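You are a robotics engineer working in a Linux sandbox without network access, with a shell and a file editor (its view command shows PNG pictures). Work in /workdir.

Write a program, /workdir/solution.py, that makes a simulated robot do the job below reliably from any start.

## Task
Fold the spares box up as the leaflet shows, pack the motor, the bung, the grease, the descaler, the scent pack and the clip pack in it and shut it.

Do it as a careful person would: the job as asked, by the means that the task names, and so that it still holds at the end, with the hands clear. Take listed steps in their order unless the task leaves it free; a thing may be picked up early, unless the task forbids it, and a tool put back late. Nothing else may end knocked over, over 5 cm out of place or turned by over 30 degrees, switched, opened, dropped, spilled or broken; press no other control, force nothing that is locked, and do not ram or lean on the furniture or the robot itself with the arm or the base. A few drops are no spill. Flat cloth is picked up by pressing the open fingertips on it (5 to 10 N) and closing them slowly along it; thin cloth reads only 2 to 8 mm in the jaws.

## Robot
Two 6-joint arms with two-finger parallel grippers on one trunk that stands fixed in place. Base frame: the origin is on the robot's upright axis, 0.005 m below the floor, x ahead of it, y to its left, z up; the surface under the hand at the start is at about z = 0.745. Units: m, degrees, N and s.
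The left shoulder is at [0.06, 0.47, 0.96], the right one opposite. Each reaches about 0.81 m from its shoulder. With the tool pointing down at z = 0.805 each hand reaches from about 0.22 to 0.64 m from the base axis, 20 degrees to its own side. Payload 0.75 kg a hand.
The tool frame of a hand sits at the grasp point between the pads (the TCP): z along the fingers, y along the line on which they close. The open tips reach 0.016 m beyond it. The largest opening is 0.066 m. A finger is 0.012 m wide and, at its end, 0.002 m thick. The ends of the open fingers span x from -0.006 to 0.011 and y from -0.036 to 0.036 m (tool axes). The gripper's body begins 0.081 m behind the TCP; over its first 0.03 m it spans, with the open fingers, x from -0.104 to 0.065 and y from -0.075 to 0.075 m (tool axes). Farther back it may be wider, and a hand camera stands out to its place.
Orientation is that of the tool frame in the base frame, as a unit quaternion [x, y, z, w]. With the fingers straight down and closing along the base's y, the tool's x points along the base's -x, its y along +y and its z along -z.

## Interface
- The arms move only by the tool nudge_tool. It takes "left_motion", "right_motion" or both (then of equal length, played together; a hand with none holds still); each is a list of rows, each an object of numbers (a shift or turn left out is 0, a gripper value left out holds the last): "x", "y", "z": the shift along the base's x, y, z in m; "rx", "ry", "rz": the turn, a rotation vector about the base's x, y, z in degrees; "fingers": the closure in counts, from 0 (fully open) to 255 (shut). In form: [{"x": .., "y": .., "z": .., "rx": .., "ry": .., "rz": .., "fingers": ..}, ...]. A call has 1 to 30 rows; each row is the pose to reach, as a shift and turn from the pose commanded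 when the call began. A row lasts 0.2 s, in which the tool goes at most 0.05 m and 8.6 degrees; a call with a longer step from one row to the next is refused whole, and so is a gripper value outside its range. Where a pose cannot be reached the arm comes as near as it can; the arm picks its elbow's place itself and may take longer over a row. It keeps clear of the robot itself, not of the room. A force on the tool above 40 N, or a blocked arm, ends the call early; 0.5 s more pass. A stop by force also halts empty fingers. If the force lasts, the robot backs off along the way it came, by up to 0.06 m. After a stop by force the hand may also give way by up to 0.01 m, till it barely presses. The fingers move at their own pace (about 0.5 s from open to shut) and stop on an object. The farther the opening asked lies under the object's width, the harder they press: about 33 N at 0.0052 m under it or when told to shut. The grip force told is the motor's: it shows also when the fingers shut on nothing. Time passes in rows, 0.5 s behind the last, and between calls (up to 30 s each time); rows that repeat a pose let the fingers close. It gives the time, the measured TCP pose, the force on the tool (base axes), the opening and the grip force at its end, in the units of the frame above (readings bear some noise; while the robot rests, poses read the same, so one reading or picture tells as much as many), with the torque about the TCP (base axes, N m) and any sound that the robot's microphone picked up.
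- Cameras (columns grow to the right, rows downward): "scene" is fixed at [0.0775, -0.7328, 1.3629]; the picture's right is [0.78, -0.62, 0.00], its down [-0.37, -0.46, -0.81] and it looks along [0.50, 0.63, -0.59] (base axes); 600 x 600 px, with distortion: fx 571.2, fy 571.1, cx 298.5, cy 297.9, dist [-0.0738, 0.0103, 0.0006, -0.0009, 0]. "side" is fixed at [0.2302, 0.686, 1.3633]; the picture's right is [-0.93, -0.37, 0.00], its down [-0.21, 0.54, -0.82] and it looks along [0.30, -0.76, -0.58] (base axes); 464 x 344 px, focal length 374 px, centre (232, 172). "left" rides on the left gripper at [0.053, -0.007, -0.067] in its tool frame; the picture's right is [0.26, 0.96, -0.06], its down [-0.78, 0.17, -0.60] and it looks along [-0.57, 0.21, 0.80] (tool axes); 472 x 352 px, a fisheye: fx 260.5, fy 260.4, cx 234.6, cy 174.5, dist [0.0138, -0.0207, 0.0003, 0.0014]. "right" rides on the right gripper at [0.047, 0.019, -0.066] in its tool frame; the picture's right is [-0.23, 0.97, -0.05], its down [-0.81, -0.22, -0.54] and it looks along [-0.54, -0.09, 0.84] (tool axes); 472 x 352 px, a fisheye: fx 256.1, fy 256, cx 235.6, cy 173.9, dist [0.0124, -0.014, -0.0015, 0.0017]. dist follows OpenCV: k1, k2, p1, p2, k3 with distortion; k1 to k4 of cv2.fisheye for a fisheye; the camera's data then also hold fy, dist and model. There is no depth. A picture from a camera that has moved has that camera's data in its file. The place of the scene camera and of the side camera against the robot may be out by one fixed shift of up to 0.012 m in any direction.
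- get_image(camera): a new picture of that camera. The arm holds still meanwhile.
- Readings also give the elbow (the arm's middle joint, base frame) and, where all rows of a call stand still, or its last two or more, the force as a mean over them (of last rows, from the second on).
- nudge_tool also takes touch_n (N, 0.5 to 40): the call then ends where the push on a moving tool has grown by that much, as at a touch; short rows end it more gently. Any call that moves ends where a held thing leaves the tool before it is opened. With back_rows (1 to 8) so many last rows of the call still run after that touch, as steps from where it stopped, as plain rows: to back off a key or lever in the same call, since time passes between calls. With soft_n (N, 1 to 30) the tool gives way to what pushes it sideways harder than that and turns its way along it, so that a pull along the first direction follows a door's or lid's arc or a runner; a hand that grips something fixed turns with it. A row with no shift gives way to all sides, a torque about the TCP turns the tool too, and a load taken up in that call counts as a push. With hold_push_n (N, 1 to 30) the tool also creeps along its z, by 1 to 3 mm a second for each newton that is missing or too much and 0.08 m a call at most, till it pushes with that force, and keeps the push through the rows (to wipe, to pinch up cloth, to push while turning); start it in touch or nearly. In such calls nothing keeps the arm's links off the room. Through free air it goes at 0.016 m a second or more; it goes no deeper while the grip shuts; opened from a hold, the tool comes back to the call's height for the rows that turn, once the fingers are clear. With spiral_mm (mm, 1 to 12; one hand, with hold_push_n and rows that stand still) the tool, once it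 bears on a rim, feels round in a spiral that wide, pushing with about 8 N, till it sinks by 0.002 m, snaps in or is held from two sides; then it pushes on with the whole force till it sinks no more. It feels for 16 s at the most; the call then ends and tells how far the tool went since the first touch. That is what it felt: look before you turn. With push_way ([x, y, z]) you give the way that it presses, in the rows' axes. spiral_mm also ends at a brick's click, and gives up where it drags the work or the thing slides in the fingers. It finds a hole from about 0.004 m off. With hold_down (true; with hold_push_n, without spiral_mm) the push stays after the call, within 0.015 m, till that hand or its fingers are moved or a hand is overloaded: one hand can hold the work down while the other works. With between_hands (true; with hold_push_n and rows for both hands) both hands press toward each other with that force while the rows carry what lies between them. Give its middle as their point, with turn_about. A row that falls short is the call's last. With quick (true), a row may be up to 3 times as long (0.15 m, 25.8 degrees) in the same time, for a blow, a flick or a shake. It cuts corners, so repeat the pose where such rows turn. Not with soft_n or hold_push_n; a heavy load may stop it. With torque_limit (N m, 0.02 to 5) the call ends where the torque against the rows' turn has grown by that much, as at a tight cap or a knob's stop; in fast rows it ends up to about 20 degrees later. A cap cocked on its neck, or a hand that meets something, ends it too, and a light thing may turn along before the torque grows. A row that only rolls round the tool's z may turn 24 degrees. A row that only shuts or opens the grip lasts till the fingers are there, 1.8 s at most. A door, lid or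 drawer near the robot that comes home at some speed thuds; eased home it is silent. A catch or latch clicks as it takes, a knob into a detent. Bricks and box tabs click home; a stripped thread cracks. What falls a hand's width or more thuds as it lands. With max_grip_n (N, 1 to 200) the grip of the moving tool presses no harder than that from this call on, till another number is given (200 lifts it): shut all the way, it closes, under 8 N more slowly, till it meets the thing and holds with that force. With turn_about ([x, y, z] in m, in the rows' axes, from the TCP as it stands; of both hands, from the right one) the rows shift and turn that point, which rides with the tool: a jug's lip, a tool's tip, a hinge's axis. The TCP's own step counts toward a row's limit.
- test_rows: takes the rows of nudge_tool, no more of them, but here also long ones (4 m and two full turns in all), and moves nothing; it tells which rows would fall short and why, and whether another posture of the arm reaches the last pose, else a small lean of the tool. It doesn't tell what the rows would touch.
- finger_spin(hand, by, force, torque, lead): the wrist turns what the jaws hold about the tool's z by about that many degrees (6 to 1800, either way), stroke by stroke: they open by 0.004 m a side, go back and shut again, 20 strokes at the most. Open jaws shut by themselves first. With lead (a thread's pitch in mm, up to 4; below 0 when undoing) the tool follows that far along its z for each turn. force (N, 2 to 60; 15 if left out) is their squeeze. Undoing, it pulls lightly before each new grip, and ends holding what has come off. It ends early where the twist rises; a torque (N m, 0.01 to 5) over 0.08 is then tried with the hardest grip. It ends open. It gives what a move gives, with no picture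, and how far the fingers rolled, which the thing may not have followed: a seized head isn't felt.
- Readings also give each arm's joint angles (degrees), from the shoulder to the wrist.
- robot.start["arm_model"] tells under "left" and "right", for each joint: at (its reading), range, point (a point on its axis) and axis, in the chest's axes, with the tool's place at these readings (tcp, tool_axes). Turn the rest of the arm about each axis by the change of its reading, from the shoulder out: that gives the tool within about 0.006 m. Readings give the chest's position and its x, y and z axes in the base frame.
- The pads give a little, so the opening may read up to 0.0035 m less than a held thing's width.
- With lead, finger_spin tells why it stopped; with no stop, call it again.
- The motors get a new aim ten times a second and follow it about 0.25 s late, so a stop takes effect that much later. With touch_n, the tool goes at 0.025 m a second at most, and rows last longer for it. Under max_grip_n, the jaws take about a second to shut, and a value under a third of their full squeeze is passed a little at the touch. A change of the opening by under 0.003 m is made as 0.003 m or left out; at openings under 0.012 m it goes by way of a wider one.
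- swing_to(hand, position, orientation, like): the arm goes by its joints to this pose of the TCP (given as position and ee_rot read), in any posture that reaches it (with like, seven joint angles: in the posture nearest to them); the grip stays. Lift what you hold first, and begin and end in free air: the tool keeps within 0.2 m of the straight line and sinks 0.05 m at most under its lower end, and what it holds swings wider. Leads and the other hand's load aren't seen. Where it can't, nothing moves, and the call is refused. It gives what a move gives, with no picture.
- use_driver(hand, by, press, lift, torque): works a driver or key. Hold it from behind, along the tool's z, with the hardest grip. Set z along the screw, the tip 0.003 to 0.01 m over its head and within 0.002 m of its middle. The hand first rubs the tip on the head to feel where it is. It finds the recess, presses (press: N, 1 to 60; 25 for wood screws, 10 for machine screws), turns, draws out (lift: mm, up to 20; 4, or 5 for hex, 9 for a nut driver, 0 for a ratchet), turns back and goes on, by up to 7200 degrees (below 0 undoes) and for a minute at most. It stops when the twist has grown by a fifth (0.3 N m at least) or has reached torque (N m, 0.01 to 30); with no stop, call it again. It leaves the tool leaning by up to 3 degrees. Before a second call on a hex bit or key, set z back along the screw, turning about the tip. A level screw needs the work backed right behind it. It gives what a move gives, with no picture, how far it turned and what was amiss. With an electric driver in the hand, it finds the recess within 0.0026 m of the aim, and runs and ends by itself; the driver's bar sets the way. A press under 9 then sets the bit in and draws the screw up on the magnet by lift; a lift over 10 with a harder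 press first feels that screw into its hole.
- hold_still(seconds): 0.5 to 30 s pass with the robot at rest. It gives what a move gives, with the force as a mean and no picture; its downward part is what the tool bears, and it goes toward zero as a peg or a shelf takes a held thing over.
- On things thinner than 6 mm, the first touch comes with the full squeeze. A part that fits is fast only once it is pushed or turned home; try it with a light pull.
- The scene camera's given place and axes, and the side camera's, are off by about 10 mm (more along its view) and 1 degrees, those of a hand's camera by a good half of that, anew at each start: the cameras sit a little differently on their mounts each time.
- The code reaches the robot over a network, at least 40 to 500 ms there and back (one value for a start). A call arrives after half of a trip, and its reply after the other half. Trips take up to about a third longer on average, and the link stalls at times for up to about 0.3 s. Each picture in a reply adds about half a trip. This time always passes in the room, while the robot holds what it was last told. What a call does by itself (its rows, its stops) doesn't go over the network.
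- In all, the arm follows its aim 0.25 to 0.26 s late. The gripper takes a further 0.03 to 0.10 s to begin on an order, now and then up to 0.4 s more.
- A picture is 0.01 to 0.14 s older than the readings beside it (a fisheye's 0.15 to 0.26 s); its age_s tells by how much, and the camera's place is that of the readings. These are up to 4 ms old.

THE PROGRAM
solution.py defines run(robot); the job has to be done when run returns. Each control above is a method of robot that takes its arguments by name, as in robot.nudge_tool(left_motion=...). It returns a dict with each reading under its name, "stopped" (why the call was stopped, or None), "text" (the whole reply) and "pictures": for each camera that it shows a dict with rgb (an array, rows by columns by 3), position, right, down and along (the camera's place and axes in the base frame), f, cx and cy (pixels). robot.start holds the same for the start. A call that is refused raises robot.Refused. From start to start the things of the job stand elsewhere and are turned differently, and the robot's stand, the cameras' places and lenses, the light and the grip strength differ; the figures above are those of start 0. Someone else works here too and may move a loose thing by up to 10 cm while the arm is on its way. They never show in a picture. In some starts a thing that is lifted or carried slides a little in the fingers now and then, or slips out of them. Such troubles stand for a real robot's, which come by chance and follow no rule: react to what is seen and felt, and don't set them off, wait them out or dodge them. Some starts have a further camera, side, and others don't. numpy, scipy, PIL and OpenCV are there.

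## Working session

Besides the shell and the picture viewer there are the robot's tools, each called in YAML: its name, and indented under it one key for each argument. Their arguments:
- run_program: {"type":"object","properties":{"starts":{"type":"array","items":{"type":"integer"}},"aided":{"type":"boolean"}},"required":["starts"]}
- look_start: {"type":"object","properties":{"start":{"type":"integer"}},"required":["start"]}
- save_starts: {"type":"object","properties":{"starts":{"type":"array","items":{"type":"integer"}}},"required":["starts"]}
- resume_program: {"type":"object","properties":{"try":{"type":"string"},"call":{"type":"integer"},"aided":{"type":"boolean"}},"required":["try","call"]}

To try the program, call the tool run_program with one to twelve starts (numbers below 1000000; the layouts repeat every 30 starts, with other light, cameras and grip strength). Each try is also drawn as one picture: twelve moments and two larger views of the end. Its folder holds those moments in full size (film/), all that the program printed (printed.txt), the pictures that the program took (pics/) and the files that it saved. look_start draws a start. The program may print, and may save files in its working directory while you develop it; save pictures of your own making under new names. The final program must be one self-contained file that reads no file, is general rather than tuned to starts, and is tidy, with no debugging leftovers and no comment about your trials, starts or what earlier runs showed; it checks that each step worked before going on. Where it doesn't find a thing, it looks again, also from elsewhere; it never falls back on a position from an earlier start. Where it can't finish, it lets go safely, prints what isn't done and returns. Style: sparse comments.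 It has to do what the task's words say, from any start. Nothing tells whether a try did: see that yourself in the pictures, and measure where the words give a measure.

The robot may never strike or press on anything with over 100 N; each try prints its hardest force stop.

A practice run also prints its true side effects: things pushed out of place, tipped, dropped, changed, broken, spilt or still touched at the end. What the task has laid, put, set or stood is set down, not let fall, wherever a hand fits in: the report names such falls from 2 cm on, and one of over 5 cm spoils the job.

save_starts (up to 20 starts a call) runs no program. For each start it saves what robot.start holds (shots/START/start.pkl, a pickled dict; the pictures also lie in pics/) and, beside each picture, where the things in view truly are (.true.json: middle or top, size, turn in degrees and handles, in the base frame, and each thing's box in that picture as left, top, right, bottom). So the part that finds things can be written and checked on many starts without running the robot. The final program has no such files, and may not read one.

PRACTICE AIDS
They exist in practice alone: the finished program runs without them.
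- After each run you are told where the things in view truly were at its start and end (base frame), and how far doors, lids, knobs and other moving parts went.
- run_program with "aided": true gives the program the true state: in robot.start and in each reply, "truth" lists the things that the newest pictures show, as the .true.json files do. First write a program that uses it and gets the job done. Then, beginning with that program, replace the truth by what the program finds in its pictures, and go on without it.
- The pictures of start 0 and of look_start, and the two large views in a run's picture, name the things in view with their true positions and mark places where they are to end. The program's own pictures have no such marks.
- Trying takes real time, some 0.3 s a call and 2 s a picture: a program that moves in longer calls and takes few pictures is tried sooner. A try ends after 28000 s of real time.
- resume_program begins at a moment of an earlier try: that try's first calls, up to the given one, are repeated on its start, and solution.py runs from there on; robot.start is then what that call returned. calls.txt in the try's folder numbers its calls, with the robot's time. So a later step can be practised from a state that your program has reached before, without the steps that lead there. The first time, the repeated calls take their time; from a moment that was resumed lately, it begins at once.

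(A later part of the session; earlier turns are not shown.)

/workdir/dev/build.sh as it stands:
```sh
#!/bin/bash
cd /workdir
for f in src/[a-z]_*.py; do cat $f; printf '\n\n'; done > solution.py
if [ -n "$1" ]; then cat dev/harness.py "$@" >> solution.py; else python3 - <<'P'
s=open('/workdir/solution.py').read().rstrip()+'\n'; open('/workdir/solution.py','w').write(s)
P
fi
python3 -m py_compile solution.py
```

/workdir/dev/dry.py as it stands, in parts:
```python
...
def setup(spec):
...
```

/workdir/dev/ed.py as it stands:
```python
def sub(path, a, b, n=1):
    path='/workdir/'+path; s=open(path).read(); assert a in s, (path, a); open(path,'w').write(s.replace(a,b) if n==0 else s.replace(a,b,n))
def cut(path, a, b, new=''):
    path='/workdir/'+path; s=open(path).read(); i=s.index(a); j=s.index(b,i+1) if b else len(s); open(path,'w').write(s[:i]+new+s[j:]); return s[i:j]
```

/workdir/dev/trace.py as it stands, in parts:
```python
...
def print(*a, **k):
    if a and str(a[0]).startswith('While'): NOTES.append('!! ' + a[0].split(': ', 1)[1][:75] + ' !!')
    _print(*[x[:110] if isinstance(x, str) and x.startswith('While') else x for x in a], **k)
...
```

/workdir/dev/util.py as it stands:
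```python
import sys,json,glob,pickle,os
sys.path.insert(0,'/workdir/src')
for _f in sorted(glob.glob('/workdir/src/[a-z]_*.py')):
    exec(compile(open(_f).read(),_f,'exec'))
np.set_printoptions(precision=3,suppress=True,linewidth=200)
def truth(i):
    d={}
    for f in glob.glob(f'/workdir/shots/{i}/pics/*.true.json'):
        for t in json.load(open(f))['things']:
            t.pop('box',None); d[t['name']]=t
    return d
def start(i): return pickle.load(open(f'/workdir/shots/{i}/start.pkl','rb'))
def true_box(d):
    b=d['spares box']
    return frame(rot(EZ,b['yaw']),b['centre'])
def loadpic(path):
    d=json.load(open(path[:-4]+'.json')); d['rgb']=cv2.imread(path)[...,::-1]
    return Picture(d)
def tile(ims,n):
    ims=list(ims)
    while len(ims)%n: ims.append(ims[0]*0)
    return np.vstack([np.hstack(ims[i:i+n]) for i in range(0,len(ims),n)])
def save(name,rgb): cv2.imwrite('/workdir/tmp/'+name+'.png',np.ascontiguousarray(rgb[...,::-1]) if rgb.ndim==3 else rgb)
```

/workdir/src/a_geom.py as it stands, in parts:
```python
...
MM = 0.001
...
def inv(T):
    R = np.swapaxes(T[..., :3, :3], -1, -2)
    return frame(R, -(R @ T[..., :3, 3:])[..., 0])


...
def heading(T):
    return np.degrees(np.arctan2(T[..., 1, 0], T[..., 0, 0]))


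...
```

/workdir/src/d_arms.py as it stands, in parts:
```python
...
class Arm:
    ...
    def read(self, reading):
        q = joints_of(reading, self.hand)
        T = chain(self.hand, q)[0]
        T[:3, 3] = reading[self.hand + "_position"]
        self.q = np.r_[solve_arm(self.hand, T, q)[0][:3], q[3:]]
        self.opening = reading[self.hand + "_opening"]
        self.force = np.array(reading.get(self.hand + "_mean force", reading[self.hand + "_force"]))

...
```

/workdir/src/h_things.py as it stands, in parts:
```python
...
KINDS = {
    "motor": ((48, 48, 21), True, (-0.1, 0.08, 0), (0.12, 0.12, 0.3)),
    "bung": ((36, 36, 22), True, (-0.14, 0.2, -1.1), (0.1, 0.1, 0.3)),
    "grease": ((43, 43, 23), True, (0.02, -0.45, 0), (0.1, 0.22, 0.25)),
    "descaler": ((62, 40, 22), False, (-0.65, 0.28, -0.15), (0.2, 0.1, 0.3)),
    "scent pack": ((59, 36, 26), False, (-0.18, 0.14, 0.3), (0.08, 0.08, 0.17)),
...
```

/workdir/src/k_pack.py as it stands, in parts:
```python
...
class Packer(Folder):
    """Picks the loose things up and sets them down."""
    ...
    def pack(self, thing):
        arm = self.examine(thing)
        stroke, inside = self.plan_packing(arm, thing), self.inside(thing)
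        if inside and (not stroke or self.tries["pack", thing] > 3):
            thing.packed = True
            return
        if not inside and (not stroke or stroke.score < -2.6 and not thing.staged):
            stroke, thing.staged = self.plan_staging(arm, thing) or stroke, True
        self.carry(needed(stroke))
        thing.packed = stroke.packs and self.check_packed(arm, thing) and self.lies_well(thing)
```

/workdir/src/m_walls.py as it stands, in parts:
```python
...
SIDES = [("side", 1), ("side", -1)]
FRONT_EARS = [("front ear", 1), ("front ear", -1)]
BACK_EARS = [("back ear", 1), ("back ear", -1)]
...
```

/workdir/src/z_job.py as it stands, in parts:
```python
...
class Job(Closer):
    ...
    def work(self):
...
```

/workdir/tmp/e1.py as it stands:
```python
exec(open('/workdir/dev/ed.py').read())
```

```bash
cd /workdir && cat > dev/pk.py <<'P'
import sys
argv=sys.argv; sys.argv=argv[:1]; __name__='x'
exec(open('/workdir/dev/dry.py').read())
import io, contextlib
if os.environ.get('SET'): exec(os.environ['SET'])
for spec in argv[1:]:
    job=setup(spec); sc=job.scene; sc.box=job.place; job.clicks=2
    for k in SIDES: sc.angles[k]=90
    for k in FRONT_EARS+BACK_EARS: sc.angles[k]=90
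    sc.angles.update(front=90,rim=90,inner=90,back=50); job.doing='x'
    out=[]
    for name in KINDS:
        t=[t for t in sc.things if t.name==name][0]; notes.clear()
        for _ in range(4):
            if t.packed: break
            try: job.pack(t)
            except Trouble as e: notes.append(str(e))
        L=inv(sc.box)@t.pose
        out.append('%s(%d,%d%s %d)%s'%(name[:2],round(L[0,3]/MM),round(L[1,3]/MM),',UP' if L[2,3]>0.01 else '',round(heading(L))%180 if not t.rounded else 0,notes[-1][1:] if t.packed else 'FAIL'))
    print(spec,*out,flush=True)
P
export OMP_NUM_THREADS=1; time python3 dev/pk.py 0 1 2 3 4 5 6 7 8 9 10 11; cp -r src src_new; rm -r src; cp -r src_old8 src; dev/build.sh; python3 dev/pk.py 0 1 2 3 4 5 6 7 8 9 10 11; rm -r src; mv src_new src; dev/build.sh
```

```text
0 mo(3,45 0)-2.5 bu(54,30 0)-0.5 gr(-51,30 0)-0.4 de(3,-21 90)-0.3 sc(51,-27 90)-2.6 cl(-48,-27 90)-0.6
1 mo(3,45 0)-0.9 bu(54,30 0)-0.3 gr(-51,30 0)-0.2 de(3,-21 90)-0.2 sc(51,-27 90)-1.6 cl(-48,-27 90)-0.6
2 mo(3,45 0)-0.1 bu(54,30 0)-0.6 gr(-51,30 0)-0.2 de(3,-21 90)-0.2 sc(51,-27 90)-2.6 cl(-48,-27 90)-0.8
3 mo(3,45 0)-0.0 bu(54,30 0)-0.3 gr(-51,30 0)-0.7 de(3,-21 90)-0.2 sc(51,-27 90)-1.5 cl(-48,-27 90)-0.8
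4 mo(3,45 0)-0.1 bu(54,30 0)-0.3 gr(-51,30 0)-0.2 de(3,-21 90)-0.2 sc(51,-27 90)-2.7 cl(-48,-27 90)-0.8
5 mo(3,45 0)-0.0 bu(54,24 0)-0.6 gr(-51,30 0)-0.6 de(3,-21 90)-0.2 sc(51,-27 90)-3.1 cl(-48,-27 90)-0.6
6 mo(3,45 0)-0.0 bu(54,30 0)-0.3 gr(-51,30 0)-0.5 de(3,-21 90)-0.3 sc(51,-27 90)-1.9 cl(-48,-27 90)-0.6
7 mo(32,149 0)FAIL bu(54,30 0)-0.3 gr(-51,30 0)-0.2 de(3,-18 90)-0.1 sc(51,-27 90)-1.1 cl(-48,-27 90)-0.9
8 mo(3,45 0)-0.1 bu(54,30 0)-0.3 gr(-51,30 0)-0.4 de(3,-21 90)-0.3 sc(51,-27 90)-1.5 cl(-48,-27 90)-0.8
9 mo(3,45 0)-0.1 bu(54,30 0)-0.3 gr(-51,30 0)-1.1 de(3,-21 90)-0.3 sc(51,-27 90)-1.5 cl(-48,-27 90)-0.6
10 mo(3,45 0)-0.0 bu(54,30 0)-0.3 gr(-51,30 0)-1.9 de(3,-21 90)-0.2 sc(51,-27 90)-2.6 cl(-48,-27 90)-0.6
11 mo(3,45 0)-0.1 bu(54,30 0)-0.3 gr(-51,30 0)-0.6 de(3,-21 90)-0.3 sc(51,-27 90)-1.7 cl(-48,-27 90)-0.9
0 mo(6,45 0)-2.3 bu(57,36 0)-0.8 gr(-51,30 0)-0.6 de(3,-21 90)-0.2 sc(54,-30 90)-2.3 cl(-48,-30 90)-0.6
real	0m55.411s
user	0m51.192s
sys	0m4.151s
Traceback (most recent call last):
  File "/workdir/dev/pk.py", line 16, in <module>
    try: job.pack(t)
         ~~~~~~~~^^^
  File "/workdir/src/k_pack.py", line 161, in pack
    stroke, inside = self.plan_packing(arm, thing), self.inside(thing)
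                     ~~~~~~~~~~~~~~~~~^^^^^^^^^^^^
  File "/workdir/src/k_pack.py", line 82, in plan_packing
    return options and self.plan_carry(arm, thing, *zip(*options), packs=True)
                       ~~~~~~~~~~~~~~~^^^^^^^^^^^^^^^^^^^^^^^^^^^^^^^^^^^^^^^^
  File "/workdir/src/k_pack.py", line 58, in plan_carry
    self.scene.things.remove(thing)
    ~~~~~~~~~~~~~~~~~~~~~~~~^^^^^^^
ValueError: list.remove(x): x not in list
```

```bash
cd /workdir && grep -n -A8 "^KINDS" src/*.py; cat > dev/pk2.py <<'P'
import sys
argv=sys.argv; sys.argv=argv[:1]; __name__='x'
exec(open('/workdir/dev/dry.py').read())
import io, contextlib
if os.environ.get('SET'): exec(os.environ['SET'])
UNTIL='turning the wings up'
_carry=Packer.carry; sco={}
def carry(self,s): sco[s.thing.name]=s.arm.hand[0].upper()+'%.1f'%s.score; _carry(self,s)
Packer.carry=carry
for spec in argv[1:]:
    job=setup(spec); sc=job.scene
    with contextlib.redirect_stdout(io.StringIO()):
        try: job.work()
        except Done: pass
    out=[]
    for name in KINDS:
        t=[t for t in sc.things if t.name==name][0]
        L=inv(sc.box)@t.pose
        out.append('%s(%d,%d%s %d)%s'%(name[:2],round(L[0,3]/MM),round(L[1,3]/MM),',UP' if L[2,3]>0.01 else '',round(heading(L))%180 if not t.rounded else 0,sco.get(name) if t.packed else 'FAIL'))
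    print(spec,job.near,*out,flush=True)
P
export OMP_NUM_THREADS=1; time python3 dev/pk2.py 0 3 21 5 1 2
```

```text
src/h_things.py:2:KINDS = {
src/h_things.py-3-    "motor": ((48, 48, 21), True, (-0.1, 0.08, 0), (0.12, 0.12, 0.3)),
src/h_things.py-4-    "bung": ((36, 36, 22), True, (-0.14, 0.2, -1.1), (0.1, 0.1, 0.3)),
src/h_things.py-5-    "grease": ((43, 43, 23), True, (0.02, -0.45, 0), (0.1, 0.22, 0.25)),
src/h_things.py-6-    "descaler": ((62, 40, 22), False, (-0.65, 0.28, -0.15), (0.2, 0.1, 0.3)),
src/h_things.py-7-    "scent pack": ((59, 36, 26), False, (-0.18, 0.14, 0.3), (0.08, 0.08, 0.17)),
src/h_things.py-8-    "clip pack": ((52, 36, 18), False, (0.8, -0.2, -0.5), (0.25, 0.2, 0.3)),
src/h_things.py-9-}
src/h_things.py-10-STRONGEST_TINTS = (-0.7, -0.5, -1.2), (0.85, 0.33, 0.4)
0 -1 mo(9,45 0)L-2.2 bu(54,15 0)R-1.0 gr(-51,30 0)R-0.3 de(3,-21 90)L-0.2 sc(-45,-27 90)L-5.6 cl(57,-36 90)R-7.7
3 -1 mo(3,45 0)L-0.0 bu(54,30 0)L-0.3 gr(-51,30 0)R-0.7 de(3,-21 90)R-0.2 sc(51,-27 90)R-1.3 cl(-48,-27 90)L-0.5
21 -1 mo(3,45 0)L-0.0 bu(54,30 0)L-0.2 gr(-51,30 0)R-0.6 de(3,-21 90)L-0.2 sc(51,-27 90)R-1.3 cl(-48,-27 90)R-0.4
5 -1 mo(3,45 0)L-0.0 bu(54,30 0)R-0.6 gr(-51,30 0)L-0.5 de(3,-21 90)R-0.2 sc(51,-27 90)L-1.6 cl(-48,-27 90)R-0.4
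1 -1 mo(3,45 0)L-0.0 bu(54,30 0)L-0.2 gr(-51,30 0)L-0.1 de(3,-21 90)R-0.3 sc(51,-27 90)R-1.4 cl(-48,-27 90)R-0.4
2 -1 mo(3,45 0)R-0.1 bu(54,30 0)R-0.5 gr(-51,30 0)L-0.1 de(3,-21 90)R-0.2 sc(51,-27 90)L-1.5 cl(-48,-27 90)L-0.5
real	1m30.875s
user	1m23.216s
sys	0m7.508s
```

```bash
cd /workdir && diff -r src src_old8; export OMP_NUM_THREADS=1; time timeout 560 python3 dev/pk2.py 4 6 7 8 9 10 11 12 13 14 15 16 17 18 19 20 22 23 24 25 26 27 28 29
```

```text
diff -r src/d_arms.py src_old8/d_arms.py
118c118
<     def yielding(self, force, q=None):
---
>     def yielding(self, force):
120,121c120
<         q = self.q if q is None else q
<         return apply(self.tool(q + self.give(q, force)), TIP) - apply(self.tool(q), TIP)
---
>         return apply(self.tool(self.q + self.give(self.q, force)), TIP) - apply(self.tool(), TIP)
diff -r src/k_pack.py src_old8/k_pack.py
1c1
< CELLS = {"motor": (3, 45), "bung": (57, 30), "grease": (-51, 30),
---
> CELLS = {"motor": (6, 45), "bung": (57, 36), "grease": (-48, 36),
70,71c70,71
<                   - 50 * np.linalg.norm(places[:, :2, 3] - np.multiply(CELLS[thing.name], MM), axis=1) - places[:, 0, 0])
<         options = [(t.pose @ shift(t.size[2] * EZ), -8) for t in scene.things
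---
>                   - 40 * np.linalg.norm(places[:, :2, 3] - np.multiply(CELLS[thing.name], MM), axis=1) - places[:, 0, 0])
>         options = [(t.pose @ shift(t.size[2] * EZ), -4) for t in scene.things
diff -r src/l_shift.py src_old8/l_shift.py
80,84c80
<         if i is None:
<             return None
<         ways, rise = unit(np.diff(contacts[:, :3, 3], axis=0)), arm.yielding(EZ, arm.solve(paths[i, 1])[0])
<         wedging = (ways @ rise).max() / rise[2]
<         return Stroke(arm, paths[i], 0, score - 2 * max(0, wedging - 0.5), wedging=wedging)
---
>         return i is not None and Stroke(arm, paths[i], 0, score)
111c107,108
<         ways, wedging = unit(np.diff(poses[:, :3, 3], axis=0)), stroke.wedging
---
>         ways, rise = unit(np.diff(poses[:, :3, 3], axis=0)), arm.yielding(EZ)
>         wedging = (ways @ rise).max() / rise[2]
diff -r src/z_job.py src_old8/z_job.py
1c1
< MOST_TRIES = 18
---
> MOST_TRIES = 14
4 -1 mo(3,45 0)R-0.1 bu(54,30 0)L-0.2 gr(-51,30 0)L-0.1 de(3,-21 90)R-0.2 sc(51,-27 90)L-1.6 cl(-48,-27 90)R-0.7
6 -1 mo(3,45 0)L-0.0 bu(54,30 0)L-0.2 gr(-51,30 0)R-0.6 de(3,-21 90)L-0.2 sc(51,-27 90)R-1.4 cl(-48,-27 90)R-0.4
7 1 mo(3,45 0)R-0.0 bu(54,30 0)L-0.4 gr(-51,30 0)L-0.8 de(3,-21 90)R-0.3 sc(51,-27 90)R-0.8 cl(-48,-27 90)L-1.1
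8 -1 mo(3,45 0)R-0.1 bu(54,30 0)L-0.2 gr(-51,30 0)R-0.5 de(3,-21 90)L-0.2 sc(51,-27 90)R-1.3 cl(-48,-27 90)L-0.5
9 -1 mo(3,45 0)R-0.1 bu(54,30 0)L-0.2 gr(-51,30 0)L-0.1 de(3,-21 90)L-0.2 sc(51,-27 90)R-1.4 cl(-48,-27 90)R-0.4
10 -1 mo(3,45 0)L-0.0 bu(54,30 0)L-0.2 gr(-51,30 0)R-1.7 de(3,-21 90)R-0.2 sc(51,-27 90)L-1.5 cl(-48,-27 90)R-0.4
11 -1 mo(3,45 0)R-0.1 bu(54,30 0)L-0.3 gr(-51,30 0)R-0.7 de(3,-21 90)L-0.3 sc(51,-27 90)R-1.5 cl(-48,-27 90)L-0.5
12 -1 mo(3,45 0)R-0.1 bu(54,30 0)L-0.2 gr(-51,30 0)L-0.1 de(3,-21 90)R-0.2 sc(51,-27 90)L-1.5 cl(-48,-27 90)R-0.4
13 -1 mo(3,45 0)L-0.0 bu(54,30 0)R-0.6 gr(-51,30 0)L-0.1 de(3,-21 90)L-0.2 sc(51,-27 90)R-1.4 cl(-48,-27 90)R-1.3
14 -1 mo(3,45 0)R-0.1 bu(54,30 0)L-0.2 gr(-51,30 0)R-0.7 de(3,-21 90)L-0.2 sc(51,-27 90)R-1.4 cl(-48,-27 90)L-0.7
15 -1 mo(3,45 0)R-0.1 bu(54,30 0)R-0.6 gr(-51,30 0)L-0.7 de(3,-21 90)L-0.2 sc(51,-27 90)L-1.6 cl(-48,-27 90)R-0.4
16 -1 mo(3,45 0)L-0.0 bu(54,30 0)R-0.6 gr(-51,30 0)L-0.2 de(3,-21 90)R-0.2 sc(51,-27 90)L-1.6 cl(-48,-27 90)R-0.4
17 -1 mo(3,45 0)R-0.1 bu(54,30 0)R-0.6 gr(-51,30 0)L-0.1 de(3,-21 90)R-0.2 sc(51,-27 90)L-1.6 cl(-48,-27 90)L-0.5
18 -1 mo(3,45 0)L-0.1 bu(54,30 0)R-0.5 gr(-51,30 0)R-0.7 de(3,-21 90)R-0.2 sc(51,-27 90)L-1.6 cl(-48,-27 90)L-0.5
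19 -1 mo(3,45 0)R-0.1 bu(54,30 0)L-0.2 gr(-51,30 0)R-0.6 de(3,-21 90)L-0.2 sc(51,-27 90)R-1.4 cl(-48,-27 90)L-0.5
20 -1 mo(3,45 0)L-0.6 bu(54,30 0)R-0.6 gr(-51,30 0)R-0.6 de(3,-21 90)L-0.2 sc(51,-27 90)L-1.5 cl(-48,-27 90)R-0.4
22 -1 mo(3,45 0)R-0.1 bu(54,30 0)L-0.3 gr(-51,30 0)L-0.1 de(3,-21 90)R-0.2 sc(51,-27 90)L-1.5 cl(-48,-27 90)R-0.4
23 -1 mo(3,45 0)R-0.1 bu(54,30 0)R-0.6 gr(-51,30 0)L-0.2 de(3,-21 90)R-0.2 sc(51,-27 90)L-1.6 cl(-48,-27 90)L-0.5
24 -1 mo(3,45 0)R-0.1 bu(54,30 0)L-0.2 gr(-51,30 0)R-0.6 de(3,-21 90)R-1.6 sc(51,-27 90)L-1.6 cl(-48,-27 90)L-0.5
25 -1 mo(3,45 0)L-0.0 bu(54,30 0)R-0.6 gr(-51,30 0)R-2.1 de(3,-21 90)R-0.2 sc(51,-27 90)L-1.6 cl(-48,-27 90)L-0.5
26 -1 mo(3,45 0)R-0.1 bu(54,30 0)L-0.2 gr(-51,30 0)R-0.6 de(3,-21 90)L-0.2 sc(51,-27 90)R-1.4 cl(-48,-27 90)L-1.3
27 -1 mo(3,45 0)R-0.1 bu(54,30 0)L-0.2 gr(-51,30 0)L-0.1 de(3,-21 90)R-0.2 sc(51,-27 90)R-1.4 cl(-48,-27 90)L-0.5
28 -1 mo(3,39 0)L-1.9 bu(57,30 0)R-0.6 gr(-51,30 0)R-0.6 de(3,-24 90)R-0.6 sc(51,-27 90)L-1.5 cl(-48,-27 90)L-0.5
29 -1 mo(3,45 0)L-0.0 bu(54,30 0)R-0.5 gr(-51,30 0)L-0.1 de(3,-21 90)R-0.2 sc(51,-27 90)R-1.4 cl(-48,-27 90)L-0.5
real	6m22.803s
user	5m43.565s
sys	0m38.108s
```

```bash
cd /workdir && python3 - <<'P'
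exec(open('/workdir/dev/ed.py').read())
sub('src/k_pack.py','stroke.score < -2.6 and not thing.staged','stroke.score < (-1.5 if thing.rounded else -2.6) and not thing.staged')
P
grep -n "thing.staged)" src/k_pack.py; export OMP_NUM_THREADS=1; python3 dev/pk2.py 0 28 25 10; dev/build.sh; wc -l solution.py; tail -12 solution.py; grep -n "open(\|import \|print(" solution.py
```

```text
165:        if not inside and (not stroke or stroke.score < (-1.5 if thing.rounded else -2.6) and not thing.staged):
0 -1 mo(3,45 0)L-0.0 bu(54,30 0)R-0.5 gr(-51,30 0)R-0.6 de(3,-21 90)L-0.2 sc(51,-27 90)L-1.5 cl(-48,-27 90)R-0.4
28 -1 mo(3,45 0)L-0.0 bu(54,30 0)R-0.5 gr(-51,30 0)R-0.6 de(3,-21 90)R-0.2 sc(51,-27 90)L-1.5 cl(-48,-27 90)L-0.5
25 -1 mo(3,45 0)L-0.0 bu(54,30 0)R-0.6 gr(-51,30 0)R-0.7 de(3,-21 90)R-0.2 sc(51,-27 90)L-1.6 cl(-48,-27 90)L-0.5
10 -1 mo(3,45 0)L-0.0 bu(54,30 0)L-0.3 gr(-51,30 0)R-0.4 de(3,-21 90)R-0.2 sc(51,-27 90)L-1.7 cl(-48,-27 90)R-0.4
2799 solution.py
    def stand_back(self):
        self.attempt(self.free_hands)
        for arm in self.arms.values():
            self.attempt(self.park, arm)


def run(robot):
    job = Job(robot)
    try:
        print("The box is folded, packed and shut." if job.work() else "Not done: %s, and what comes after it." % job.doing)
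    finally:
        job.stand_back()
1:import re
2:from collections import Counter
4:import cv2
5:import numpy as np
6:from scipy import ndimage
7:from scipy.optimize import least_squares, linear_sum_assignment
8:from scipy.spatial.transform import Rotation
1224:def footprint(size, rounded):
1230:    corners = [np.insert(footprint(thing.size, thing.rounded), 2, z, 1) for z in (0.3 * thing.size[2], thing.size[2])]
1252:        rim = footprint(size * scale, rounded) @ rot(EZ, -yaw)[:2, :2] + np.multiply.outer(levels, lean)[:, None]
1927:    rim = footprint(thing.size, thing.rounded)
2772:            print("While %s: %s" % (self.doing, trouble))
2797:        print("The box is folded, packed and shut." if job.work() else "Not done: %s, and what comes after it." % job.doing)
```

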